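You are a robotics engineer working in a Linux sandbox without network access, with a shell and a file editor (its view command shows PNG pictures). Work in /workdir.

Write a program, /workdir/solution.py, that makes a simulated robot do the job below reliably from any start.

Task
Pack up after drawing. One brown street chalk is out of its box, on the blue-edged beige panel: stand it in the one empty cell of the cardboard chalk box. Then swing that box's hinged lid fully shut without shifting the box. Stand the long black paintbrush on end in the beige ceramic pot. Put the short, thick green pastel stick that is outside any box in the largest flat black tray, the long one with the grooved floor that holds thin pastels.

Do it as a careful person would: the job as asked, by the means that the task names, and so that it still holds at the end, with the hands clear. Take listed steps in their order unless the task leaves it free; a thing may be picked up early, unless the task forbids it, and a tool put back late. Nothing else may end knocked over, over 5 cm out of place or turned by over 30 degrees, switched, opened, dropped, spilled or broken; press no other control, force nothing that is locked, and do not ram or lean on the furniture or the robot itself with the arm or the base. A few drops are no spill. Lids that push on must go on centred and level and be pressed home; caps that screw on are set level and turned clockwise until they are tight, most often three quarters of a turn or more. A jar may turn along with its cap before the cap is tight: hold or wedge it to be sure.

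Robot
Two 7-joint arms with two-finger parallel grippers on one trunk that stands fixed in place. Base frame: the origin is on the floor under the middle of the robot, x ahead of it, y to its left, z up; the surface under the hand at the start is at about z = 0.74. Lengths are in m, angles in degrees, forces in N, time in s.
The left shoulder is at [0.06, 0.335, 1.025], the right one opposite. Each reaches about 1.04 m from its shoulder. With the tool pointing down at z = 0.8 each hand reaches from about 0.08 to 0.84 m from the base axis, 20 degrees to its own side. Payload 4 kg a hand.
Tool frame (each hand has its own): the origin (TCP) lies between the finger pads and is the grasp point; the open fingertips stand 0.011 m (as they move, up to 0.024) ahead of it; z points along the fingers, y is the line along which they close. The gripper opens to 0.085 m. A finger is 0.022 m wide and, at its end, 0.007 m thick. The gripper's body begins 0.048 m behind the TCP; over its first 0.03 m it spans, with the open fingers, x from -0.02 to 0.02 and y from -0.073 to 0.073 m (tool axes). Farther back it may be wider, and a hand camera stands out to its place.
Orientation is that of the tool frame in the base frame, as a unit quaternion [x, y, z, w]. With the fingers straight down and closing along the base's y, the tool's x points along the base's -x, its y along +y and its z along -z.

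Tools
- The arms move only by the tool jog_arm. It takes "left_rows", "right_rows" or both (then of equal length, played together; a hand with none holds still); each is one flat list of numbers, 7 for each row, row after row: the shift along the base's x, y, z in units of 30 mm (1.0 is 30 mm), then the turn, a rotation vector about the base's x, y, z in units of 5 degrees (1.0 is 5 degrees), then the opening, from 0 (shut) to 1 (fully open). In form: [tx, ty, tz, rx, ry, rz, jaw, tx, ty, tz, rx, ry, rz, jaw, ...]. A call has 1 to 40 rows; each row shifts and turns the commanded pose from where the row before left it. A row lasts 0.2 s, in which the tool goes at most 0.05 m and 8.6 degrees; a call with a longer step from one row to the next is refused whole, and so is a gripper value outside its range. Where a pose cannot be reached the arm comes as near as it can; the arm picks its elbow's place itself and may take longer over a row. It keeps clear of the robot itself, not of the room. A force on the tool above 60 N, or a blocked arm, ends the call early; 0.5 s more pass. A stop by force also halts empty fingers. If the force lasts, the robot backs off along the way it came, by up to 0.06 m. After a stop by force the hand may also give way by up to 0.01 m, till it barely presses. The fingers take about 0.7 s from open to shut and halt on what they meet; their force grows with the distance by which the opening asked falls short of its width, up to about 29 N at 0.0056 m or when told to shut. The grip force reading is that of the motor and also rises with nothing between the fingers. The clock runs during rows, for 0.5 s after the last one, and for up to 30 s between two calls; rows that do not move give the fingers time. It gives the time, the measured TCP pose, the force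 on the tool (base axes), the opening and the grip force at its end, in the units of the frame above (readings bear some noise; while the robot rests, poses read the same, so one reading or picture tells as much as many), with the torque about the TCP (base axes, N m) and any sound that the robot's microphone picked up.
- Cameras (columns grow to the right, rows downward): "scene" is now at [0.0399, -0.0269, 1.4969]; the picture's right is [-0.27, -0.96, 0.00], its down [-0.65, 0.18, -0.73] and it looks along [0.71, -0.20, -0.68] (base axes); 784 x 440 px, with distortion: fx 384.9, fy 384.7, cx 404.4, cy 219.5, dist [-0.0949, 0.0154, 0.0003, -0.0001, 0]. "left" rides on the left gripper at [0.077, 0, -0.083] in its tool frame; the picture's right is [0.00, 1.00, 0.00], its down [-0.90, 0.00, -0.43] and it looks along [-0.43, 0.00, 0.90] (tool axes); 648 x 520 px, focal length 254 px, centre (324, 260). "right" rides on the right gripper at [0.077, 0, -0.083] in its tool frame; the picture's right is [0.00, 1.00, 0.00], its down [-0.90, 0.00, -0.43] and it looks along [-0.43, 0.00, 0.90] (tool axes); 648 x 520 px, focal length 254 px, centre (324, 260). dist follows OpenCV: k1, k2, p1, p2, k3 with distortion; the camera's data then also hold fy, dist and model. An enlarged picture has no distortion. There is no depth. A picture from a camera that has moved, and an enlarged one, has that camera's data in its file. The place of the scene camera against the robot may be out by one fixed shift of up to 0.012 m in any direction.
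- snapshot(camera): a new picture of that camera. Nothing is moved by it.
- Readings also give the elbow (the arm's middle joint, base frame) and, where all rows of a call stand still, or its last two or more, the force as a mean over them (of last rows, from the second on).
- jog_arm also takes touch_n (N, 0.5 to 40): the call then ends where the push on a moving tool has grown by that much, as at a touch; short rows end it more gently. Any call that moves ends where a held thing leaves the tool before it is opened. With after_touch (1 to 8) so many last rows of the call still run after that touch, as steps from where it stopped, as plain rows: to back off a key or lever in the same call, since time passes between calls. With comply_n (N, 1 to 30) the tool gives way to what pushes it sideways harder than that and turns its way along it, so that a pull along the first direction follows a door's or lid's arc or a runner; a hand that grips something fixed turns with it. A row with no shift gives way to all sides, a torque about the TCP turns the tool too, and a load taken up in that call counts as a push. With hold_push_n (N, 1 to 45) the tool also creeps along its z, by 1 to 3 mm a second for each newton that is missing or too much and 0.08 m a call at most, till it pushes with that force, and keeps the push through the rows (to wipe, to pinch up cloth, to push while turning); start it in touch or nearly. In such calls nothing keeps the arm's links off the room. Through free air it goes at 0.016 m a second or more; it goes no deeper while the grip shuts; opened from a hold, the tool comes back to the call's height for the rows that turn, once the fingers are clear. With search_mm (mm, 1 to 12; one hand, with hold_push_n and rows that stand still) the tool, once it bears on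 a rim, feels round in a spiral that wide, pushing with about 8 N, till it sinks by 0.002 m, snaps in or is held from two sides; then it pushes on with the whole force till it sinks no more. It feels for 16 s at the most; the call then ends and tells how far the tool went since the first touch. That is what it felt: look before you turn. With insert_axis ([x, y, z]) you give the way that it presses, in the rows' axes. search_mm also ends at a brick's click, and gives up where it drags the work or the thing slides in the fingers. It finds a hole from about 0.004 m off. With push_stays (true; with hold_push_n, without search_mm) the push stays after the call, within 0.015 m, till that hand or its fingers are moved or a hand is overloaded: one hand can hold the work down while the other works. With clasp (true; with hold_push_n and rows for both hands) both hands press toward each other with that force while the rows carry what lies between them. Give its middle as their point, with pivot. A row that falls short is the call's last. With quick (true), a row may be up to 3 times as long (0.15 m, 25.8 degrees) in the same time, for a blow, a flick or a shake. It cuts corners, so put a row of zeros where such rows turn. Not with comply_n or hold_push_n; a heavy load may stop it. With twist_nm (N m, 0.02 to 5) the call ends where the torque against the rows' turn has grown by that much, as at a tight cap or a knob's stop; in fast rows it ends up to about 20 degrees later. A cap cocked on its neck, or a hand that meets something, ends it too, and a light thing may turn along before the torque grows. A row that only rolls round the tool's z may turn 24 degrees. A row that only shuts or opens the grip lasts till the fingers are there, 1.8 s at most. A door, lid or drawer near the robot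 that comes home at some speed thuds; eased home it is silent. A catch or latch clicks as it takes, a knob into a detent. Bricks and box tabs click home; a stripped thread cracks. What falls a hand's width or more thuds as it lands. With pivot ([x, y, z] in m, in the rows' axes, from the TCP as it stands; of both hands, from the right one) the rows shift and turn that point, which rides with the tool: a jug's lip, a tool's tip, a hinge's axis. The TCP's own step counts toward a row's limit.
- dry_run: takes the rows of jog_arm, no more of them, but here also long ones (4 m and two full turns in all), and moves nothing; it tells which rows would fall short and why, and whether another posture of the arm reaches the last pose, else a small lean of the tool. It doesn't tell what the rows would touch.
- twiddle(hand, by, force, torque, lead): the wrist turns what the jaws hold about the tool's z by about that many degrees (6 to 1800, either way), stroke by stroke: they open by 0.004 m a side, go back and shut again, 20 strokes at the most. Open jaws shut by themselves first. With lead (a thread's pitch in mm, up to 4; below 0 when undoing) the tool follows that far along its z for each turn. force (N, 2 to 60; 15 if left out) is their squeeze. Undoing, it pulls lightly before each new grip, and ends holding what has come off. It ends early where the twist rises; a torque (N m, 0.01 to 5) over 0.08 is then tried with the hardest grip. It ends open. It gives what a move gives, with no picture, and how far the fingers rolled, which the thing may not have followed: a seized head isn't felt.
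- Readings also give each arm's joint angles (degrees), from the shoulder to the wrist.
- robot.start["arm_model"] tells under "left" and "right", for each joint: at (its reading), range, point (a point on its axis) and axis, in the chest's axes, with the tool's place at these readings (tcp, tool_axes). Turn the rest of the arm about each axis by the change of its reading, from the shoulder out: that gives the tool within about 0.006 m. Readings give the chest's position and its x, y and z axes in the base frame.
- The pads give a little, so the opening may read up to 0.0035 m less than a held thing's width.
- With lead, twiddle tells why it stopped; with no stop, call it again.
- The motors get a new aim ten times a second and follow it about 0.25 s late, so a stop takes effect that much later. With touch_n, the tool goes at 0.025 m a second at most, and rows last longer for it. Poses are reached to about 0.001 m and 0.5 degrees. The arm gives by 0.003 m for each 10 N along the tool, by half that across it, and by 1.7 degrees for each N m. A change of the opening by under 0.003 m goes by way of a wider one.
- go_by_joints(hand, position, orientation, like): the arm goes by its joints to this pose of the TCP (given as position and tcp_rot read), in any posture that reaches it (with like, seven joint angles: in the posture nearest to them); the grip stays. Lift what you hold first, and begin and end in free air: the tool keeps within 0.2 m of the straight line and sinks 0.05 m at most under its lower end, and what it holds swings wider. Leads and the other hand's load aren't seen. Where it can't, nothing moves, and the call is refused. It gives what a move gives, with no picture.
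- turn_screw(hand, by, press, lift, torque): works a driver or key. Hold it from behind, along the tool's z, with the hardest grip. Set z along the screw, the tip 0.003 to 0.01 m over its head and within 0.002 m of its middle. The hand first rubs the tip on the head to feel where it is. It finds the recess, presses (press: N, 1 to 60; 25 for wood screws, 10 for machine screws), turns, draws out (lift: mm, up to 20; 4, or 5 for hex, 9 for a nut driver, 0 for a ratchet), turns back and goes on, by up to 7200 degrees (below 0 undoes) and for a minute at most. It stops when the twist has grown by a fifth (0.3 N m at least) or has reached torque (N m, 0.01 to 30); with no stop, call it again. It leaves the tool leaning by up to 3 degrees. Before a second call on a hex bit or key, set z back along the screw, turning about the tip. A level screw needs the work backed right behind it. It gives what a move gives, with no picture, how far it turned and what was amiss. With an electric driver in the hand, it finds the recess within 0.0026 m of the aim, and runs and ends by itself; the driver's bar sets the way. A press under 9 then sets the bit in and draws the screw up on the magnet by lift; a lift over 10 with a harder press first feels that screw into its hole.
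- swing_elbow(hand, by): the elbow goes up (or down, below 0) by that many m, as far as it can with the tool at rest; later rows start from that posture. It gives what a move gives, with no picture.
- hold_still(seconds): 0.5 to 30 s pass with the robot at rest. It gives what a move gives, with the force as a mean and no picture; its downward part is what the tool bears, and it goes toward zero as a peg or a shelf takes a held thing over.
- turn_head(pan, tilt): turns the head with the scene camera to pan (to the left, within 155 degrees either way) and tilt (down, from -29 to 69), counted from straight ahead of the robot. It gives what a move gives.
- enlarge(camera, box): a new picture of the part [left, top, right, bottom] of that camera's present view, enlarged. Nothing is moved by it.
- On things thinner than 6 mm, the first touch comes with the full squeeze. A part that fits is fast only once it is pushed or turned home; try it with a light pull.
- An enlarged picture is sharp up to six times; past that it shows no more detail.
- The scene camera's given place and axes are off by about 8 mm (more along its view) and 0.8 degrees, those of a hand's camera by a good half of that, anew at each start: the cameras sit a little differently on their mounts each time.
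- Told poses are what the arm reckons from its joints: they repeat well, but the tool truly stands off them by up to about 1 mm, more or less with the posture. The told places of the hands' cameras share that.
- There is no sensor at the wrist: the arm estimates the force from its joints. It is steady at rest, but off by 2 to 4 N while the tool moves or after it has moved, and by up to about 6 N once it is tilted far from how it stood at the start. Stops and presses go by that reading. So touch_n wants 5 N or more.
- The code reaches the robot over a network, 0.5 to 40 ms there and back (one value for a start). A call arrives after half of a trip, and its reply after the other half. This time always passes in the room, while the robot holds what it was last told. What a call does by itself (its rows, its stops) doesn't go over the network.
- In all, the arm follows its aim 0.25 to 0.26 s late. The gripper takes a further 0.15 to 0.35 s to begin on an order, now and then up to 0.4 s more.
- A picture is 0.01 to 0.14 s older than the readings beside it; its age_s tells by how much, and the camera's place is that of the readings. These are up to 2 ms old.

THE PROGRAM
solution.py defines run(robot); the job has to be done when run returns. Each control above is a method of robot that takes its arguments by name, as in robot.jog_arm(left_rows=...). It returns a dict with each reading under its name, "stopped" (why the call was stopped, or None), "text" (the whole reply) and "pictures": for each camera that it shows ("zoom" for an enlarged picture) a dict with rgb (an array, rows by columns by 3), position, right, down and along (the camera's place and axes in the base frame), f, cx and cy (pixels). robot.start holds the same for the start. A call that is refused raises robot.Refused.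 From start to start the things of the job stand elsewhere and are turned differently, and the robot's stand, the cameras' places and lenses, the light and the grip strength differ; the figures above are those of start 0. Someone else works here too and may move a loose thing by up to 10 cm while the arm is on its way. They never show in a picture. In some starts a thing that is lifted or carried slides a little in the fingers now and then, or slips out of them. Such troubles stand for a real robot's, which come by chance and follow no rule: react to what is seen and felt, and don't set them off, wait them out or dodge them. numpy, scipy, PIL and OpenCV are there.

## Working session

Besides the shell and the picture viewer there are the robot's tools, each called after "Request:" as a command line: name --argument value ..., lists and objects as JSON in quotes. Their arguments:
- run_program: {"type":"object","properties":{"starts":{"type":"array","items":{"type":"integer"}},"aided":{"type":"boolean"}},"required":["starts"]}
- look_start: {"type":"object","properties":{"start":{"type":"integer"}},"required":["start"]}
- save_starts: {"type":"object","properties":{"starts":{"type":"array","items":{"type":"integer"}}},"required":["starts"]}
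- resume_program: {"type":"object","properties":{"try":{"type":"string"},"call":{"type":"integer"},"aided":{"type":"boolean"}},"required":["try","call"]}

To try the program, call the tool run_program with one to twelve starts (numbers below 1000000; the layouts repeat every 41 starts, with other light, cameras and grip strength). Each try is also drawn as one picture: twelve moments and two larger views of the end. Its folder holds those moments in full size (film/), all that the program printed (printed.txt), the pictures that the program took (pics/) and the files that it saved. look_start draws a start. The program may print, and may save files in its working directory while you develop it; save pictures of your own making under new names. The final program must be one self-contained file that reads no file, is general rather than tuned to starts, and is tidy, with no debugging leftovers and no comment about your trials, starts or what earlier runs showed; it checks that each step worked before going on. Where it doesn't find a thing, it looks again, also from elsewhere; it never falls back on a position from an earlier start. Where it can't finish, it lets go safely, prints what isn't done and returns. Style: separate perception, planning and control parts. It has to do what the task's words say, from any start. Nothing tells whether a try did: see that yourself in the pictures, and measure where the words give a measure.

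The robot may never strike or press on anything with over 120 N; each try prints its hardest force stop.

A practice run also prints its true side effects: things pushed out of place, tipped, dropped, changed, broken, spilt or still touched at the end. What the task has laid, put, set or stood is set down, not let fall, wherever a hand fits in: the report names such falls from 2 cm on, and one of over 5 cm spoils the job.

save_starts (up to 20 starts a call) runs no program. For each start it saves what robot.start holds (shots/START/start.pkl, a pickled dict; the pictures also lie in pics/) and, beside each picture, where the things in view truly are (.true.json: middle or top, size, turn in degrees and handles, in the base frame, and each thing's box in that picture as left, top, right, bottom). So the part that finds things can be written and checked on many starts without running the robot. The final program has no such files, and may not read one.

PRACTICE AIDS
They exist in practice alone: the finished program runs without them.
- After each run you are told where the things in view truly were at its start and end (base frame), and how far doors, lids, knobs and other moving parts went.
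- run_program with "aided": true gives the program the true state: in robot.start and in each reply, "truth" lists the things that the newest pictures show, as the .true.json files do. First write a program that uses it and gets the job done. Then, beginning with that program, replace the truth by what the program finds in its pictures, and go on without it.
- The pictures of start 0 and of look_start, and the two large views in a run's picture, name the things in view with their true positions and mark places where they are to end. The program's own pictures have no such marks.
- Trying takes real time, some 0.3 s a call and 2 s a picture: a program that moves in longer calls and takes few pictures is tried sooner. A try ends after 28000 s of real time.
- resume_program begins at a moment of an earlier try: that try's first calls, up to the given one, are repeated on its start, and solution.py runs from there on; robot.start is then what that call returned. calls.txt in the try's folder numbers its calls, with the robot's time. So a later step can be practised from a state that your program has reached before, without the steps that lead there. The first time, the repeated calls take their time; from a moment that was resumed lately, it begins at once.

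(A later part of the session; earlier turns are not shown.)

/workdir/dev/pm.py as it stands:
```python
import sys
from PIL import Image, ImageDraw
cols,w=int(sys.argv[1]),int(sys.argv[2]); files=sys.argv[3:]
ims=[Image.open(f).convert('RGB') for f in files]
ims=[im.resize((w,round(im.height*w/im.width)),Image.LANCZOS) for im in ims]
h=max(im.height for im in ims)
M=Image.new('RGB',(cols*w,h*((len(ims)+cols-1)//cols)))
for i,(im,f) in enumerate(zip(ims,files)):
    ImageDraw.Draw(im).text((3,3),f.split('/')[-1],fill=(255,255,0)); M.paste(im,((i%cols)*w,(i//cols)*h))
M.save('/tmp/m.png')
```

Request:
run_program --starts '[422,423,424,425,426,427,428,429,430,431,432,433]'

```text
start 422: the program ran to its end; ended at 388 s after 188 calls; force stops 0; side effects: none; picture: runs/066_start422/film.png
truly, at the start (base frame, m): street chalk middle [0.969, 0.212, 0.761], turned -135.0 degrees; empty cell of the chalk box top [0.641, 0.178, 0.743], turned -135.0 degrees; chalk box lid middle [0.7, 0.078, 0.875], turned to 101.0 degrees (shut 0.0, open 112.0); bristle brush middle [0.702, -0.095, 0.746], turned 38.0 degrees; pencil pot middle [0.965, -0.262, 0.788], turned -116.0 degrees; soft half stick middle [0.518, 0.013, 0.747], turned 130.0 degrees; slotted pastel tray top [0.938, -0.541, 0.752], turned -135.0 degrees; street chalk middle [0.579, 0.116, 0.778], turned -149.0 degrees; street chalk middle [0.6, 0.137, 0.778], turned -149.0 degrees; street chalk middle [0.621, 0.157, 0.778], turned -149.0 degrees; street chalk middle [0.599, 0.096, 0.778], turned -149.0 degrees; street chalk middle [0.62, 0.117, 0.778], turned -149.0 degrees; street chalk middle [0.641, 0.137, 0.778], turned -149.0 degrees; street chalk middle [0.619, 0.076,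 0.778], turned -149.0 degrees; street chalk middle [0.64, 0.097, 0.779], turned -149.0 degrees; street chalk middle [0.662, 0.199, 0.778], turned -149.0 degrees
truly, at the end (base frame, m): street chalk middle [0.641, 0.178, 0.778], turned -83.0 degrees; chalk box lid middle [0.649, 0.129, 0.816], turned to -0.0 degrees (shut 0.0, open 112.0); bristle brush middle [0.994, -0.261, 0.854], turned 1.0 degrees; pencil pot middle [0.965, -0.262, 0.788], turned -116.0 degrees; soft half stick middle [0.823, -0.43, 0.759], turned 31.0 degrees; slotted pastel tray top [0.938, -0.541, 0.752], turned -135.0 degrees
truly, parts that move: chalk box lid turns from 0 (shut) to 112 (open) degrees: 101 at the start, -0 to 101.1 on the way, -0 at the end; fixative spray trigger turns from 0 (shut) to 20 (open) degrees: -0 at the start, -0 to -0 on the way, -0 at the end

start 423: the program ran to its end; ended at 451 s after 225 calls; force stops 0; side effects: none; picture: runs/066_start423/film.png
truly, at the start (base frame, m): street chalk middle [0.969, 0.141, 0.761], turned -135.0 degrees; empty cell of the chalk box top [0.641, 0.107, 0.743], turned -135.0 degrees; chalk box lid middle [0.7, 0.008, 0.875], turned to 101.0 degrees (shut 0.0, open 112.0); bristle brush middle [0.679, -0.17, 0.746], turned -132.0 degrees; pencil pot middle [0.934, -0.306, 0.788], turned -85.0 degrees; soft half stick middle [0.414, -0.134, 0.747], turned -151.0 degrees; slotted pastel tray top [0.938, -0.612, 0.752], turned -135.0 degrees; electric pencil sharpener middle [0.601, -0.368, 0.801], turned -135.0 degrees; shavings tray middle [0.592, -0.359, 0.765], turned -135.0 degrees
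truly, at the end (base frame, m): street chalk middle [0.643, 0.107, 0.778], turned -83.0 degrees; empty cell of the chalk box top [0.642, 0.107, 0.743], turned -135.0 degrees; chalk box lid middle [0.649, 0.058, 0.816], turned to -0.0 degrees (shut 0.0, open 112.0); bristle brush middle [0.963, -0.305, 0.853], turned 3.0 degrees; pencil pot middle [0.934, -0.306, 0.788], turned -85.0 degrees; soft half stick middle [0.82, -0.495, 0.759], turned 1.0 degrees; slotted pastel tray top [0.938, -0.612, 0.752], turned -135.0 degrees
truly, parts that move: chalk box lid turns from 0 (shut) to 112 (open) degrees: 101 at the start, -0 to 101.1 on the way, -0 at the end; fixative spray trigger turns from 0 (shut) to 20 (open) degrees: -0 at the start, -0 to -0 on the way, -0 at the end
stand the chalk in its box: the chalk isn't seen clearly in the hand

start 424: the program ran to its end; ended at 337 s after 167 calls; force stops 0; side effects: none; picture: runs/066_start424/film.png
truly, at the start (base frame, m): street chalk middle [0.969, 0.142, 0.761], turned -135.0 degrees; empty cell of the chalk box top [0.641, 0.107, 0.743], turned -135.0 degrees; chalk box lid middle [0.7, 0.008, 0.875], turned to 101.0 degrees (shut 0.0, open 112.0); bristle brush middle [0.679, -0.17, 0.746], turned -132.0 degrees; pencil pot middle [0.997, -0.298, 0.788], turned 36.0 degrees; soft half stick middle [0.429, -0.027, 0.747], turned -64.0 degrees; slotted pastel tray top [0.938, -0.611, 0.752], turned -135.0 degrees; electric pencil sharpener middle [0.601, -0.368, 0.801], turned -135.0 degrees; shavings tray middle [0.592, -0.358, 0.765], turned -135.0 degrees; sanding paddle middle [0.659, -0.107, 0.743], turned -132.0 degrees; soft half stick middle [0.686, -0.304, 0.747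], turned -135.0 degrees; street chalk middle [0.639, -0.015, 0.778], turned -149.0 degrees; street chalk middle [0.619, 0.005, 0.778], turned -149.0 degrees; street chalk middle [0.599, 0.025, 0.778], turned -149.0 degrees; street chalk middle [0.579, 0.045, 0.778], turned -149.0 degrees; street chalk middle [0.66, 0.006, 0.778], turned -149.0 degrees
truly, at the end (base frame, m): street chalk middle [0.641, 0.107, 0.778], turned -83.0 degrees; empty cell of the chalk box top [0.641, 0.107, 0.743], turned -135.0 degrees; chalk box lid middle [0.649, 0.058, 0.816], turned to -0.0 degrees (shut 0.0, open 112.0); bristle brush middle [1.026, -0.297, 0.854], turned 2.0 degrees; pencil pot middle [0.997, -0.298, 0.788], turned 36.0 degrees; soft half stick middle [0.822, -0.498, 0.759], turned -164.0 degrees; slotted pastel tray top [0.938, -0.611, 0.752], turned -135.0 degrees
truly, parts that move: chalk box lid turns from 0 (shut) to 112 (open) degrees: 101 at the start, -0 to 101 on the way, -0 at the end; fixative spray trigger turns from 0 (shut) to 20 (open) degrees: -0 at the start, -0 to -0 on the way, -0 at the end

start 425: the program ran to its end; ended at 372 s after 183 calls; force stops 0; side effects: none; picture: runs/066_start425/film.png
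truly, at the start (base frame, m): street chalk middle [0.969, 0.212, 0.761], turned -135.0 degrees; empty cell of the chalk box top [0.641, 0.178, 0.743], turned -135.0 degrees; chalk box lid middle [0.7, 0.078, 0.875], turned to 101.0 degrees (shut 0.0, open 112.0); bristle brush middle [0.682, -0.125, 0.746], turned 41.0 degrees; pencil pot middle [0.952, -0.235, 0.788], turned 111.0 degrees; soft half stick middle [0.397, 0.079, 0.747], turned -108.0 degrees; slotted pastel tray top [0.938, -0.541, 0.752], turned -135.0 degrees; street chalk middle [0.579, 0.116, 0.778], turned -149.0 degrees; street chalk middle [0.6, 0.137, 0.778], turned -149.0 degrees; street chalk middle [0.599, 0.096, 0.778], turned -149.0 degrees; street chalk middle [0.621, 0.157, 0.778], turned -149.0 degrees; electric pencil sharpener middle [0.601, -0.297, 0.801], turned -135.0 degrees; street chalk middle [0.62, 0.117, 0.778], turned -149.0 degrees; street chalk middle [0.641, 0.137, 0.778], turned -149.0 degrees; street chalk middle [0.619, 0.076, 0.778], turned -149.0 degrees; street chalk middle [0.64, 0.097, 0.779], turned -149.0 degrees
truly, at the end (base frame, m): street chalk middle [0.64, 0.178, 0.778], turned -87.0 degrees; chalk box lid middle [0.649, 0.129, 0.816], turned to -0.0 degrees (shut 0.0, open 112.0); bristle brush middle [0.981, -0.23, 0.854], turned 8.0 degrees; pencil pot middle [0.952, -0.235, 0.788], turned 111.0 degrees; soft half stick middle [0.82, -0.427, 0.759], turned 104.0 degrees; slotted pastel tray top [0.938, -0.541, 0.752], turned -135.0 degrees
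truly, parts that move: chalk box lid turns from 0 (shut) to 112 (open) degrees: 101 at the start, -0 to 101 on the way, -0 at the end; fixative spray trigger turns from 0 (shut) to 20 (open) degrees: -0 at the start, -0 to -0 on the way, -0 at the end

start 426: the program ran to its end; ended at 340 s after 169 calls; force stops 0; side effects: none; picture: runs/066_start426/film.png
truly, at the start (base frame, m): street chalk middle [0.969, 0.212, 0.761], turned -135.0 degrees; empty cell of the chalk box top [0.641, 0.178, 0.743], turned -135.0 degrees; chalk box lid middle [0.7, 0.078, 0.875], turned to 101.0 degrees (shut 0.0, open 112.0); bristle brush middle [0.679, -0.099, 0.746], turned -132.0 degrees; pencil pot middle [0.974, -0.2, 0.788], turned 179.0 degrees; soft half stick middle [0.523, 0.038, 0.747], turned -55.0 degrees; slotted pastel tray top [0.938, -0.541, 0.752], turned -135.0 degrees; electric pencil sharpener middle [0.601, -0.297, 0.801], turned -135.0 degrees; street chalk middle [0.579, 0.116, 0.778], turned -149.0 degrees; street chalk middle [0.6, 0.137, 0.778], turned -149.0 degrees; shavings tray middle [0.592, -0.288, 0.765], turned -135.0 degrees; street chalk middle [0.621, 0.157, 0.778], turned -149.0 degrees; street chalk middle [0.599, 0.096, 0.778], turned -149.0 degrees; street chalk middle [0.62, 0.117, 0.778], turned -149.0 degrees; street chalk middle [0.641, 0.137, 0.778], turned -149.0 degrees; street chalk middle [0.619, 0.076, 0.778], turned -149.0 degrees
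truly, at the end (base frame, m): street chalk middle [0.64, 0.178, 0.778], turned -84.0 degrees; chalk box lid middle [0.649, 0.129, 0.816], turned to -0.0 degrees (shut 0.0, open 112.0); bristle brush middle [1.003, -0.197, 0.853], turned 6.0 degrees; pencil pot middle [0.974, -0.2, 0.788], turned 179.0 degrees; soft half stick middle [0.823, -0.43, 0.759], turned -135.0 degrees; slotted pastel tray top [0.938, -0.541, 0.752], turned -135.0 degrees
truly, parts that move: chalk box lid turns from 0 (shut) to 112 (open) degrees: 101 at the start, -0 to 101 on the way, -0 at the end; fixative spray trigger turns from 0 (shut) to 20 (open) degrees: -0 at the start, -0 to -0 on the way, -0 at the end

start 427: the program ran to its end; ended at 598 s after 287 calls; force stops 0; side effects: none; picture: runs/066_start427/film.png
truly, at the start (base frame, m): street chalk middle [0.969, 0.212, 0.761], turned -135.0 degrees; empty cell of the chalk box top [0.641, 0.178, 0.743], turned -135.0 degrees; chalk box lid middle [0.7, 0.078, 0.875], turned to 101.0 degrees (shut 0.0, open 112.0); bristle brush middle [0.679, -0.099, 0.746], turned -132.0 degrees; pencil pot middle [0.951, -0.193, 0.788], turned -66.0 degrees; soft half stick middle [0.41, 0.001, 0.747], turned 140.0 degrees; slotted pastel tray top [0.938, -0.541, 0.752], turned -135.0 degrees; street chalk middle [0.579, 0.116, 0.778], turned -149.0 degrees; street chalk middle [0.6, 0.137, 0.778], turned -149.0 degrees; electric pencil sharpener middle [0.601, -0.297, 0.801], turned -135.0 degrees; street chalk middle [0.599, 0.096, 0.778], turned -149.0 degrees; street chalk middle [0.621, 0.157, 0.778], turned -149.0 degrees; street chalk middle [0.62, 0.117, 0.778], turned -149.0 degrees; street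 chalk middle [0.641, 0.137, 0.778], turned -149.0 degrees; street chalk middle [0.619, 0.076, 0.778], turned -149.0 degrees; street chalk middle [0.64, 0.097, 0.779], turned -149.0 degrees
truly, at the end (base frame, m): street chalk middle [0.641, 0.179, 0.778], turned -84.0 degrees; chalk box lid middle [0.649, 0.129, 0.816], turned to -0.0 degrees (shut 0.0, open 112.0); bristle brush middle [0.98, -0.188, 0.854], turned 11.0 degrees; pencil pot middle [0.951, -0.193, 0.788], turned -66.0 degrees; soft half stick middle [0.823, -0.426, 0.759], turned 30.0 degrees; slotted pastel tray top [0.938, -0.541, 0.752], turned -135.0 degrees
truly, parts that move: chalk box lid turns from 0 (shut) to 112 (open) degrees: 101 at the start, -0 to 101.1 on the way, -0 at the end; fixative spray trigger turns from 0 (shut) to 20 (open) degrees: -0 at the start, -0 to -0 on the way, -0 at the end
stand the brush in the pot: the brush is no longer where it was seen
stand the brush in the pot: the brush is no longer where it was seen

start 428: the program ran to its end; ended at 339 s after 164 calls; force stops 0; side effects: none; picture: runs/066_start428/film.png
truly, at the start (base frame, m): street chalk middle [0.969, 0.212, 0.761], turned -135.0 degrees; empty cell of the chalk box top [0.641, 0.178, 0.743], turned -135.0 degrees; chalk box lid middle [0.7, 0.078, 0.875], turned to 101.0 degrees (shut 0.0, open 112.0); bristle brush middle [0.555, -0.128, 0.746], turned 138.0 degrees; pencil pot middle [0.974, -0.171, 0.788], turned 31.0 degrees; soft half stick middle [0.512, 0.183, 0.747], turned -41.0 degrees; slotted pastel tray top [0.938, -0.541, 0.752], turned -135.0 degrees; street chalk middle [0.579, 0.116, 0.778], turned -149.0 degrees; street chalk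 middle [0.6, 0.137, 0.778], turned -149.0 degrees; street chalk middle [0.599, 0.096, 0.778], turned -149.0 degrees; street chalk middle [0.621, 0.157, 0.778], turned -149.0 degrees; street chalk middle [0.62, 0.117, 0.778], turned -149.0 degrees; street chalk middle [0.619, 0.076, 0.778], turned -149.0 degrees; street chalk middle [0.641, 0.137, 0.778], turned -149.0 degrees; street chalk middle [0.64, 0.097, 0.779], turned -149.0 degrees; street chalk middle [0.661, 0.158, 0.778], turned -149.0 degrees
truly, at the end (base frame, m): street chalk middle [0.641, 0.178, 0.778], turned -85.0 degrees; chalk box lid middle [0.649, 0.129, 0.816], turned to -0.0 degrees (shut 0.0, open 112.0); bristle brush middle [1.003, -0.166, 0.853], turned 15.0 degrees; pencil pot middle [0.974, -0.171, 0.788], turned 31.0 degrees; soft half stick middle [0.82, -0.426, 0.759], turned -15.0 degrees; slotted pastel tray top [0.938, -0.541, 0.752], turned -135.0 degrees
truly, parts that move: chalk box lid turns from 0 (shut) to 112 (open) degrees: 101 at the start, -0 to 101.1 on the way, -0 at the end; fixative spray trigger turns from 0 (shut) to 20 (open) degrees: -0 at the start, -0 to -0 on the way, -0 at the end

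start 429: the program ran to its end; ended at 366 s after 191 calls; force stops 0; side effects: none; picture: runs/066_start429/film.png
truly, at the start (base frame, m): street chalk middle [0.969, 0.212, 0.761], turned -135.0 degrees; empty cell of the chalk box top [0.641, 0.178, 0.743], turned -135.0 degrees; chalk box lid middle [0.7, 0.078, 0.875], turned to 101.0 degrees (shut 0.0, open 112.0); bristle brush middle [0.508, -0.028, 0.746], turned 30.0 degrees; pencil pot middle [0.972, -0.184, 0.788], turned 46.0 degrees; soft half stick middle [0.503, 0.091, 0.747], turned 116.0 degrees; electric pencil sharpener middle [0.601, -0.297, 0.801], turned -135.0 degrees; shavings tray middle [0.592, -0.288, 0.765], turned -135.0 degrees; soft half stick middle [0.686, -0.233, 0.747], turned -135.0 degrees; sanding paddle middle [0.659, -0.037, 0.743], turned -132.0 degrees; street chalk middle [0.639, 0.056, 0.778], turned -149.0 degrees; street chalk middle [0.619, 0.076, 0.778], turned -149.0 degrees
truly, at the end (base frame, m): street chalk middle [0.64, 0.178, 0.778], turned -68.0 degrees; chalk box lid middle [0.649, 0.129, 0.816], turned to -0.0 degrees (shut 0.0, open 112.0); bristle brush middle [1.0, -0.178, 0.854], turned 5.0 degrees; pencil pot middle [0.972, -0.184, 0.788], turned 46.0 degrees; soft half stick middle [0.823, -0.426, 0.759], turned 105.0 degrees; slotted pastel tray top [0.938, -0.541, 0.752], turned -135.0 degrees
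truly, parts that move: chalk box lid turns from 0 (shut) to 112 (open) degrees: 101 at the start, -0 to 101 on the way, -0 at the end; fixative spray trigger turns from 0 (shut) to 20 (open) degrees: -0 at the start, -0 to -0 on the way, -0 at the end
stand the brush in the pot: stopped in row 1 (right hand): the held thing left the tool; the commanded pose is now the measured one

start 430: the program ran to its end; ended at 422 s after 212 calls; force stops 0; side effects: none; picture: runs/066_start430/film.png
truly, at the start (base frame, m): street chalk middle [1.004, 0.248, 0.761], turned -135.0 degrees; empty cell of the chalk box top [0.677, 0.213, 0.743], turned -135.0 degrees; chalk box lid middle [0.735, 0.114, 0.875], turned to 101.0 degrees (shut 0.0, open 112.0); bristle brush middle [0.714, -0.064, 0.746], turned -132.0 degrees; pencil pot middle [0.947, -0.206, 0.788], turned 148.0 degrees; soft half stick middle [0.562, -0.047, 0.747], turned 21.0 degrees; slotted pastel tray top [0.974, -0.505, 0.752], turned -135.0 degrees; electric pencil sharpener middle [0.636, -0.262, 0.801], turned -135.0 degrees; street chalk middle [0.614, 0.151, 0.778], turned -149.0 degrees; street chalk middle [0.635, 0.172, 0.778], turned -149.0 degrees; street chalk middle [0.634, 0.131, 0.778], turned -149.0 degrees; street chalk middle [0.656, 0.193, 0.778], turned -149.0 degrees; street chalk middle [0.655, 0.152, 0.778], turned -149.0 degrees; shavings tray middle [0.627, -0.252, 0.765], turned -135.0 degrees; street chalk middle [0.654, 0.111, 0.778], turned -149.0 degrees; street chalk middle [0.676, 0.173, 0.778], turned -149.0 degrees
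truly, at the end (base frame, m): street chalk middle [0.676, 0.214, 0.778], turned -71.0 degrees; chalk box lid middle [0.684, 0.164, 0.816], turned to -0.0 degrees (shut 0.0, open 112.0); bristle brush middle [0.975, -0.202, 0.854], turned 9.0 degrees; pencil pot middle [0.947, -0.206, 0.788], turned 148.0 degrees; soft half stick middle [0.862, -0.397, 0.759], turned 1.0 degrees; slotted pastel tray top [0.974, -0.505, 0.752], turned -135.0 degrees
truly, parts that move: chalk box lid turns from 0 (shut) to 112 (open) degrees: 101 at the start, -0 to 101 on the way, -0 at the end; fixative spray trigger turns from 0 (shut) to 20 (open) degrees: -0 at the start, -0 to -0 on the way, -0 at the end
stand the brush in the pot: the brush is no longer where it was seen

start 431: the program ran to its end; ended at 367 s after 182 calls; force stops 0; side effects: none; picture: runs/066_start431/film.png
truly, at the start (base frame, m): street chalk middle [0.969, 0.212, 0.761], turned -135.0 degrees; empty cell of the chalk box top [0.641, 0.178, 0.743], turned -135.0 degrees; chalk box lid middle [0.7, 0.078, 0.875], turned to 101.0 degrees (shut 0.0, open 112.0); bristle brush middle [0.491, -0.089, 0.746], turned 114.0 degrees; pencil pot middle [0.972, -0.206, 0.788], turned -8.0 degrees; soft half stick middle [0.503, 0.067, 0.747], turned -10.0 degrees; slotted pastel tray top [0.938, -0.541, 0.752], turned -135.0 degrees; electric pencil sharpener middle [0.601, -0.297, 0.801], turned -135.0 degrees; street chalk middle [0.579, 0.116, 0.778], turned -149.0 degrees; street chalk middle [0.6, 0.137, 0.778], turned -149.0 degrees; shavings tray middle [0.592, -0.288, 0.765], turned -135.0 degrees; street chalk middle [0.621, 0.157, 0.778], turned -149.0 degrees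; street chalk middle [0.599, 0.096, 0.778], turned -149.0 degrees
truly, at the end (base frame, m): street chalk middle [0.641, 0.179, 0.778], turned -84.0 degrees; chalk box lid middle [0.649, 0.129, 0.816], turned to -0.0 degrees (shut 0.0, open 112.0); bristle brush middle [1.001, -0.201, 0.853], turned 7.0 degrees; pencil pot middle [0.972, -0.206, 0.788], turned -8.0 degrees; soft half stick middle [0.822, -0.427, 0.759], turned -15.0 degrees; slotted pastel tray top [0.938, -0.541, 0.752], turned -135.0 degrees
truly, parts that move: chalk box lid turns from 0 (shut) to 112 (open) degrees: 101 at the start, -0 to 101.1 on the way, -0 at the end; fixative spray trigger turns from 0 (shut) to 20 (open) degrees: -0 at the start, -0 to -0 on the way, -0 at the end
stand the brush in the pot: the brush is no longer where it was seen

start 432: the program ran to its end; ended at 351 s after 178 calls; force stops 0; side effects: none; picture: runs/066_start432/film.png
truly, at the start (base frame, m): street chalk middle [0.969, 0.212, 0.761], turned -135.0 degrees; empty cell of the chalk box top [0.641, 0.178, 0.743], turned -135.0 degrees; chalk box lid middle [0.7, 0.078, 0.875], turned to 101.0 degrees (shut 0.0, open 112.0); bristle brush middle [0.679, -0.099, 0.746], turned -132.0 degrees; pencil pot middle [0.974, -0.247, 0.788], turned -80.0 degrees; soft half stick middle [0.479, 0.07, 0.747], turned -179.0 degrees; electric pencil sharpener middle [0.601, -0.297, 0.801], turned -135.0 degrees; shavings tray middle [0.592, -0.288, 0.765], turned -135.0 degrees; soft half stick middle [0.686, -0.233, 0.747], turned -135.0 degrees; sanding paddle middle [0.659, -0.037, 0.743], turned -132.0 degrees; street chalk middle [0.639, 0.056, 0.778], turned -149.0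 degrees; street chalk middle [0.619, 0.076, 0.778], turned -149.0 degrees; street chalk middle [0.599, 0.096, 0.778], turned -149.0 degrees
truly, at the end (base frame, m): street chalk middle [0.642, 0.179, 0.778], turned -70.0 degrees; chalk box lid middle [0.649, 0.129, 0.816], turned to -0.0 degrees (shut 0.0, open 112.0); bristle brush middle [1.003, -0.244, 0.854], turned 7.0 degrees; pencil pot middle [0.974, -0.247, 0.788], turned -80.0 degrees; soft half stick middle [0.824, -0.429, 0.759], turned 180.0 degrees; slotted pastel tray top [0.938, -0.541, 0.752], turned -135.0 degrees
truly, parts that move: chalk box lid turns from 0 (shut) to 112 (open) degrees: 101 at the start, -0 to 101.1 on the way, -0 at the end; fixative spray trigger turns from 0 (shut) to 20 (open) degrees: -0 at the start, -0 to -0 on the way, -0 at the end

start 433: the program ran to its end; ended at 334 s after 167 calls; force stops 0; side effects: none; picture: runs/066_start433/film.png
truly, at the start (base frame, m): street chalk middle [0.969, 0.142, 0.761], turned -135.0 degrees; empty cell of the chalk box top [0.641, 0.107, 0.743], turned -135.0 degrees; chalk box lid middle [0.7, 0.008, 0.875], turned to 101.0 degrees (shut 0.0, open 112.0); bristle brush middle [0.679, -0.17, 0.746], turned -132.0 degrees; pencil pot middle [0.972, -0.331, 0.788], turned -64.0 degrees; soft half stick middle [0.416, -0.124, 0.747], turned 98.0 degrees; electric pencil sharpener middle [0.601, -0.368, 0.801], turned -135.0 degrees; shavings tray middle [0.592, -0.358, 0.765], turned -135.0 degrees; soft half stick middle [0.686, -0.304, 0.747], turned -135.0 degrees; sanding paddle middle [0.659, -0.107, 0.743], turned -132.0 degrees; street chalk middle [0.639, -0.015, 0.778], turned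 -149.0 degrees; street chalk middle [0.619, 0.005, 0.778], turned -149.0 degrees; street chalk middle [0.599, 0.025, 0.778], turned -149.0 degrees; street chalk middle [0.579, 0.045, 0.778], turned -149.0 degrees; street chalk middle [0.66, 0.006, 0.778], turned -149.0 degrees; street chalk middle [0.64, 0.026, 0.779], turned -149.0 degrees
truly, at the end (base frame, m): street chalk middle [0.641, 0.107, 0.778], turned -83.0 degrees; empty cell of the chalk box top [0.641, 0.107, 0.743], turned -135.0 degrees; chalk box lid middle [0.649, 0.058, 0.816], turned to -0.0 degrees (shut 0.0, open 112.0); bristle brush middle [1.0, -0.332, 0.854], turned -5.0 degrees; pencil pot middle [0.972, -0.331, 0.788], turned -64.0 degrees; soft half stick middle [0.822, -0.497, 0.759], turned 15.0 degrees; slotted pastel tray top [0.938, -0.611, 0.752], turned -135.0 degrees
truly, parts that move: chalk box lid turns from 0 (shut) to 112 (open) degrees: 101 at the start, -0 to 101 on the way, -0 at the end; fixative spray trigger turns from 0 (shut) to 20 (open) degrees: -0 at the start, -0 to -0 on the way, -0 at the end
```

View /workdir/runs/066_start423/film.png

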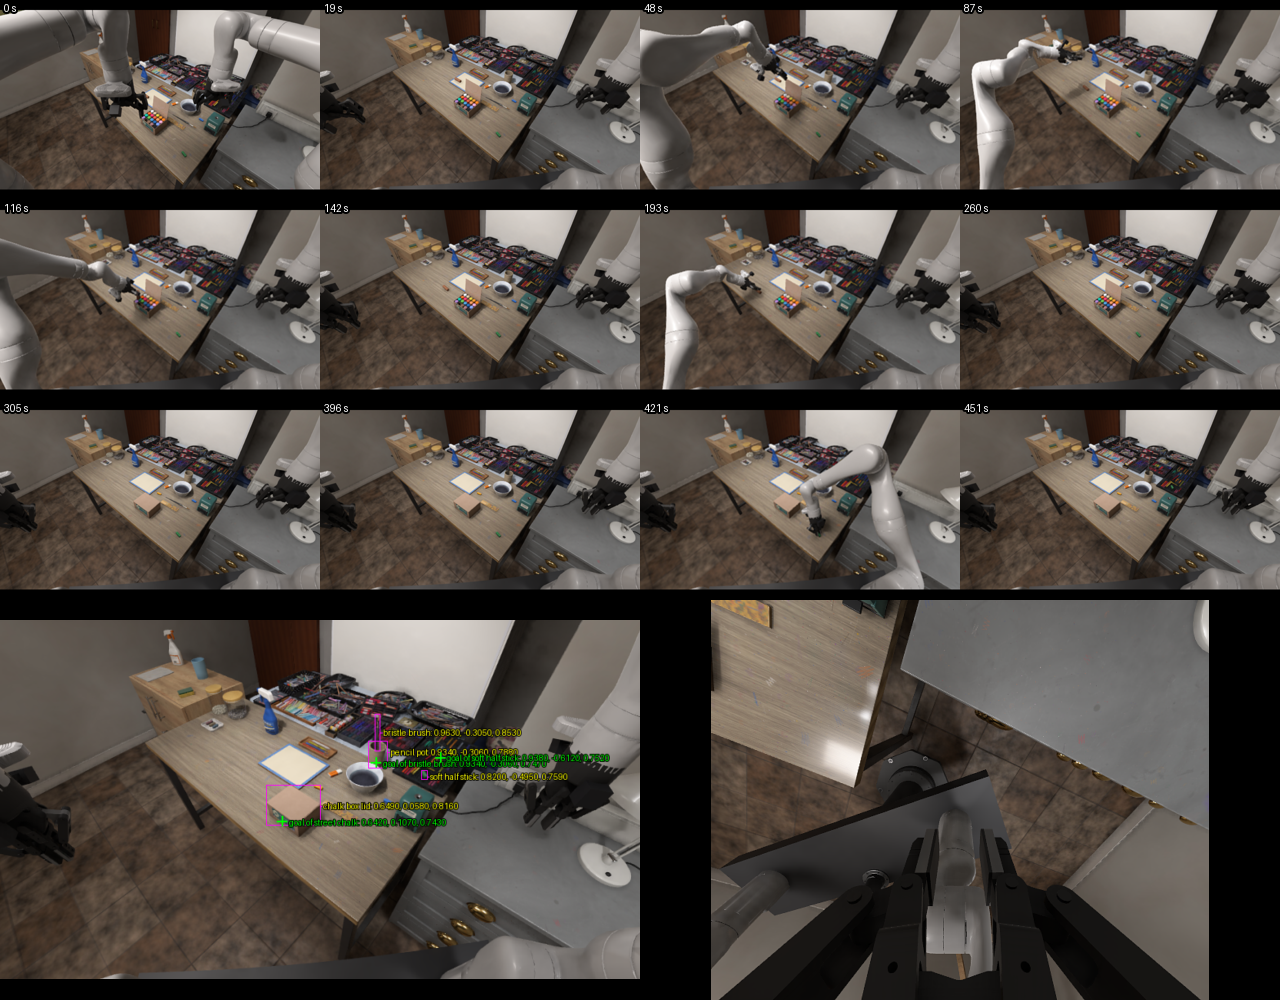

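```bash
cd /workdir/runs/066_start423; ls . pics | head -120; cat calls.txt | cut -c1-110 | sed -n 1,130p
```

```text
.:
calls.txt
film
film.png
pics
printed.txt
solution.py

pics:
000_left.json
000_left.png
000_right.json
000_right.png
000_scene.json
000_scene.png
006_scene.json
006_scene.png
007_scene.json
007_scene.png
008_scene.json
008_scene.png
009_zoom.json
009_zoom.png
010_scene.json
010_scene.png
011_zoom.json
011_zoom.png
016_left.json
016_left.png
023_zoom.json
023_zoom.png
024_zoom.json
024_zoom.png
031_left.json
031_left.png
035_left.json
035_left.png
039_left.json
039_left.png
050_left.json
050_left.png
058_left.json
058_left.png
062_left.json
062_left.png
065_left.json
065_left.png
072_zoom.json
072_zoom.png
073_zoom.json
073_zoom.png
085_scene.json
085_scene.png
086_zoom.json
086_zoom.png
087_scene.json
087_scene.png
088_zoom.json
088_zoom.png
089_scene.json
089_scene.png
090_zoom.json
090_zoom.png
096_zoom.json
096_zoom.png
097_zoom.json
097_zoom.png
103_left.json
103_left.png
106_left.json
106_left.png
109_left.json
109_left.png
120_left.json
120_left.png
127_left.json
127_left.png
130_left.json
130_left.png
133_left.json
133_left.png
139_zoom.json
139_zoom.png
140_zoom.json
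140_zoom.png
144_zoom.json
144_zoom.png
145_zoom.json
145_zoom.png
162_scene.json
162_scene.png
163_zoom.json
163_zoom.png
175_scene.json
175_scene.png
176_zoom.json
176_zoom.png
177_scene.json
177_scene.png
178_zoom.json
178_zoom.png
179_scene.json
179_scene.png
180_zoom.json
180_zoom.png
184_right.json
184_right.png
190_zoom.json
190_zoom.png
191_zoom.json
191_zoom.png
198_right.json
198_right.png
201_right.json
201_right.png
204_right.json
204_right.png
208_right.json
208_right.png
212_right.json
1 8.0 s go_by_joints
2 16.2 s go_by_joints
3 17.3 s turn_head
4 17.3 s snapshot
5 17.4 s snapshot
6 18.4 s snapshot
7 18.9 s enlarge
8 19.0 s snapshot
9 20.3 s enlarge
10 24.7 s go_by_joints
11 26.9 s jog_arm
12 27.9 s hold_still
13 27.9 s snapshot
14 33.3 s jog_arm
15 41.0 s go_by_joints
16 42.3 s jog_arm
17 43.4 s hold_still
18 43.4 s enlarge
19 43.8 s enlarge
20 48.4 s jog_arm
21 59.8 s go_by_joints
22 61.7 s jog_arm
23 62.7 s hold_still
24 62.7 s snapshot
25 65.0 s jog_arm
26 66.0 s hold_still
27 66.0 s snapshot
28 69.0 s jog_arm
29 70.0 s hold_still
30 70.0 s snapshot
31 72.2 s jog_arm
32 73.4 s jog_arm
33 75.6 s jog_arm
34 77.1 s jog_arm
35 79.3 s jog_arm
36 81.0 s jog_arm
37 82.3 s jog_arm
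38 83.4 s hold_still
39 83.4 s snapshot
40 86.9 s jog_arm
41 88.6 s jog_arm
42 97.7 s go_by_joints
43 99.5 s jog_arm
44 100.5 s hold_still
45 100.5 s snapshot
46 102.1 s jog_arm
47 103.2 s hold_still
48 103.2 s snapshot
49 105.4 s jog_arm
50 106.4 s hold_still
51 106.5 s snapshot
52 108.6 s jog_arm
53 109.8 s jog_arm
54 116.0 s jog_arm
55 117.0 s hold_still
56 117.1 s enlarge
57 117.2 s enlarge
58 119.2 s jog_arm
59 126.1 s jog_arm
60 127.6 s jog_arm
61 130.3 s jog_arm
62 132.0 s jog_arm
63 133.4 s jog_arm
64 135.7 s jog_arm
65 140.5 s go_by_joints
66 140.5 s snapshot
67 141.4 s enlarge
68 141.6 s snapshot
69 142.2 s enlarge
70 142.3 s snapshot
71 143.9 s enlarge
72 146.6 s jog_arm
73 154.3 s go_by_joints
74 155.7 s jog_arm
75 156.7 s hold_still
76 156.7 s enlarge
77 156.9 s enlarge
78 161.3 s jog_arm
79 171.8 s go_by_joints
80 173.6 s jog_arm
81 174.6 s hold_still
82 174.6 s snapshot
83 176.3 s jog_arm
84 177.3 s hold_still
85 177.3 s snapshot
86 179.7 s jog_arm
87 180.8 s hold_still
88 180.8 s snapshot
89 183.0 s jog_arm
90 184.2 s jog_arm
91 185.8 s jog_arm
92 187.3 s jog_arm
93 189.8 s jog_arm
94 191.5 s jog_arm
95 192.9 s jog_arm
96 193.9 s hold_still
97 193.9 s snapshot
98 196.9 s jog_arm
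99 198.9 s jog_arm
100 206.8 s go_by_joints
101 208.6 s jog_arm
102 209.6 s hold_still
103 209.6 s snapshot
104 211.2 s jog_arm
105 212.3 s hold_still
106 212.3 s snapshot
107 214.8 s jog_arm
108 215.8 s hold_still
109 215.8 s snapshot
110 218.0 s jog_arm
111 219.1 s jog_arm
112 225.4 s jog_arm
113 226.4 s hold_still
114 226.4 s enlarge
115 226.6 s enlarge
116 228.8 s jog_arm
117 229.8 s hold_still
118 229.8 s enlarge
119 230.0 s enlarge
120 231.3 s jog_arm
121 232.0 s jog_arm
122 232.7 s jog_arm
123 233.4 s jog_arm
124 234.2 s jog_arm
125 236.9 s jog_arm
126 237.6 s jog_arm
127 238.3 s jog_arm
128 242.3 s jog_arm
129 246.5 s jog_arm
130 248.4 s jog_arm
```

```bash
cd /workdir/runs/066_start423/pics; python3 /workdir/dev/pm.py 3 430 065_left.png 072_zoom.png 073_zoom.png 133_left.png 139_zoom.png 140_zoom.png; cat /workdir/dev/src/45*.py
```

```text
# ======================================================================================
# Looking: which pictures to take, and what to read from them
# ======================================================================================

def seek_box(camera):
    """The open box anywhere in a camera's view, or None."""
    rough = find_open_box(camera.whole(), DESK_GRID)
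    fit = rough and measure_box(camera.close_up(rough.corners(0.03)), rough, [1e-4] * 3 + [0.3] * 3)
    return fit and fit[1]


def seek_pot(camera):
    """The middle of the pot's rim anywhere in a camera's view, or None."""
    rough = find_pot(camera.whole(), DESK_GRID)
    return None if rough is None else pot_near(camera, rough)


def pot_near(camera, guess):
    return find_pot(camera.close_up_around(guess, 0.14), Grid.around(guess, 0.16, 0.001))


def seek_rod(camera, kind, box):
    """A rod of this kind that lies in the open anywhere in a camera's view, or None."""
    view = camera.whole()
    allowed = open_ground(view) & beside_box(view, box, DESK_GRID, DESK_Z + kind.radius)
    for guess in lying_candidates(view, kind, DESK_GRID, DESK_Z, allowed):
        floor = floor_under(view, guess.centre) if kind is CHALK else DESK_Z
        close = camera.close_up_around(guess.centre, kind.length / 2 + 0.04)
        rod = measure_lying(close, kind, kind.lying(guess.centre, heading_of(guess.axis), floor))
        if rod:
            return rod
    return None


def rod_near(view, kind, guess, box):
    """The rod where it was last seen or as far from there as it may have been moved, or None."""
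    rod = measure_lying(view, kind, guess)
    if rod is None:
        grid = Grid.around(guess.centre, kind.length / 2 + 0.14, 0.002)
        others = lying_candidates(view, kind, grid, guess.foot_z, beside_box(view, box, grid, guess.centre[2]))
        rod = next(filter(None, (measure_lying(view, kind, other) for other in others)), None)
    if kind is BRUSH:
        return rod or (guess if brush_end_shows(view, guess) else None)
    if rod and kind is CHALK:
        rod = measure_chalk(view, rod) or rod
    return rod and rod.towards(guess.axis)


def seek_tray_spot(camera, shoulders):
    """The roomiest empty part of the grooved tray that is in reach, or None."""
    def distance(point):
        return min(np.linalg.norm((point - shoulder)[:2]) for shoulder in shoulders)

    def spot_near(point):
        return find_tray_spot(camera.close_up_around(point, 0.14), point)

    spots = [spot_near(point) for point in tray_candidates(camera.whole()) if distance(point) < 0.95]
    spots = [spot for spot in spots if distance(spot.middle) < 0.9 and spot.room > 0.015]
    best = spots and spot_near(max(spots, key=lambda spot: spot.room).middle)
    return best if best and best.room > 0.02 else None


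class Eyes:
    """The three cameras, and the looks that keep them in agreement with each other and with the hands."""

    def __init__(self, rig, scene):
        self.rig, self.scene = rig, scene
        self.head = Camera(rig, "scene")
        self.hands = {arm: Camera(rig, arm.side, arm) for arm in rig.arms}

    def face_desk(self):
        way = DESK_GRID.points(DESK_Z).mean((0, 1)) - self.head.told.camera.p
        self.rig.command("turn_head", pan=float(heading_of(way)), tilt=float(angle_between(way, way * [1, 1, 0])))
        self.head.desk = desk_colour(self.head.whole(), DESK_GRID.points(DESK_Z)[::5, ::5].reshape(-1, 3))

    def survey(self):
        """Notes the bare parts of the desk and the tall things on it."""
        view = self.head.whole()
        self.scene.clutter = find_clutter(view)
        places = {"pot": find_pot(view, DESK_GRID), "bowl": find_bowl(view), "sharpener": find_sharpener(view)}
        for name, place in places.items():
            if place is not None:
                setattr(self.scene, name, place)

    def calibrate(self, arm):
        """Learns a hand camera's true place from the open fingertips over the bare desk; tells whether it could."""
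        camera = self.hands[arm]
        view = camera.whole()
        fitted, share = fit_camera_to_fingers(view, arm.pose)
        if share > 0.7:
            points = DESK_GRID.points(DESK_Z)[~self.scene.clutter][::7]
            camera.adopt(fitted.camera)
            camera.desk = desk_colour(fitted, points[np.linalg.norm((points - arm.pose.p)[:, :2], axis=1) < 0.25])
        return share > 0.7

    def box_from_both(self, arm, points, blockers):
        """Measures the box from a hand and makes the head agree with that. Gives both views and the box."""
        fit = measure_box(self.hands[arm].close_up(points), self.scene.box, [0.001] * 3 + [0.3] * 3, blockers)
        if fit is None:
            raise Failed(f"the {arm.side} hand's camera doesn't show the open box")
        near, box = fit
        fit = measure_box(self.head.close_up(points), box, SCENE_CAMERA_SPREAD, blockers)
        if fit is None:
            raise Failed("the head's camera doesn't show the open box")
        far = replace(fit[0], camera=box.pose @ fit[1].pose.inverse() @ fit[0].camera)
        self.head.adopt(far.camera)
        return near, far, box

    def inspect_box(self, arm):
        """Measures the box and finds its empty cell."""
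        near, far, box = self.box_from_both(arm, self.scene.box.corners(0.025), finger_blockers(arm.pose, arm.width))
        empty = empty_cells([near, far], box)
        if len(empty) != 1:
            raise Failed(f"the box shows {len(empty)} empty cells")
        self.scene.box = replace(box, empty_cell=empty[0])

    def chalk_at_box(self, arm, held):
        """Measures the box and, against it, the chalk in the hand. Gives the chalk in the tool's frame."""
        chalk = held.carried(arm.pose)
        points = np.vstack([self.scene.box.corners(0.008), chalk.surface()])
        near, far, self.scene.box = self.box_from_both(arm, points, [chalk, *finger_blockers(arm.pose, arm.width)])
        chalk, share = fit_chalk([near, far], chalk, [0.005] * 3 + [6] * 3, (0.008, 0.005, 0.003, 0.002, 0.0012, 0.001))
        if share < 0.45:
            raise Failed("the chalk isn't seen clearly in the hand")
        return chalk.carried(arm.pose.inverse())

    def box_from_head(self):
        box = self.scene.box
        lid = box.lid_point(np.array([-0.6, 0.6]) * BOX_WIDTH, LID_LENGTH + 0.01, box.lid_angle)
        return self.head.close_up(np.vstack([box.corners(0.02), lid]))

    def box_is_full(self):
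        """Also notes how far the lid stands open."""
        fit = self.scene.box and measure_box(self.box_from_head(), self.scene.box, [1e-4] * 3 + [0.01] * 3)
        if fit is None:
            return False
        view, box = fit
        self.scene.box = replace(box, lid_angle=measure_lid(view, box, np.arange(80.0, 120.0))[0])
        return not empty_cells([view], box)

    def lid_is_shut(self):
        view, box = self.box_from_head(), self.scene.box
        angle, clarity = measure_lid(view, box, np.arange(0.0, 30.0))
        shut = angle < 3 and clarity > 0.3 and len(empty_cells([view], box)) > len(Box.cells()) - 3
        if shut:
            self.scene.box = replace(box, lid_angle=0.0)
        return shut

    def measure_pot(self, arm):
        """Measures the pot from a hand and makes the head agree with that."""
        pot = pot_near(self.hands[arm], self.scene.pot)
        if pot is None:
            raise Failed(f"the {arm.side} hand's camera doesn't show the pot")
        self.scene.pot, from_head = pot, pot_near(self.head, pot)
        if from_head is not None:
            self.head.adopt(self.head.corrected(self.head.told).camera.moved(pot - from_head))

    def brush_at_pot(self, load):
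        """Measures the brush in the hand and the pot under it; tells whether both are seen."""
        foot = load.arm.pose.apply(load.held.at(BRUSH_FOOT))
        held = measure_held_brush(self.hands[load.arm].close_up_around(foot, 0.07), load.arm.pose, load.held)
        pot = pot_near(self.head, self.scene.pot)
        if held is None or pot is None:
            return False
        load.held, self.scene.pot = held, pot
        return True

    def brush_is_in_pot(self):
        if self.scene.pot is None:
            return False
        view = self.head.close_up_around(self.scene.pot, 0.08)
        pot = find_pot(view, Grid.around(self.scene.pot, 0.06, 0.001))
        return black_in_pot(view, self.scene.pot if pot is None else pot) > 0.03

    def stick_is_in_tray(self):
        spot = self.scene.tray_spot
        if spot is None:
            return False
        view, grid = self.head.close_up_around(spot.middle, 0.1), Grid.around(spot.middle, 0.08, 0.001)
        return any(measure_lying(view, STICK, guess) for guess in lying_candidates(view, STICK, grid, TRAY_FLOOR_Z))
```

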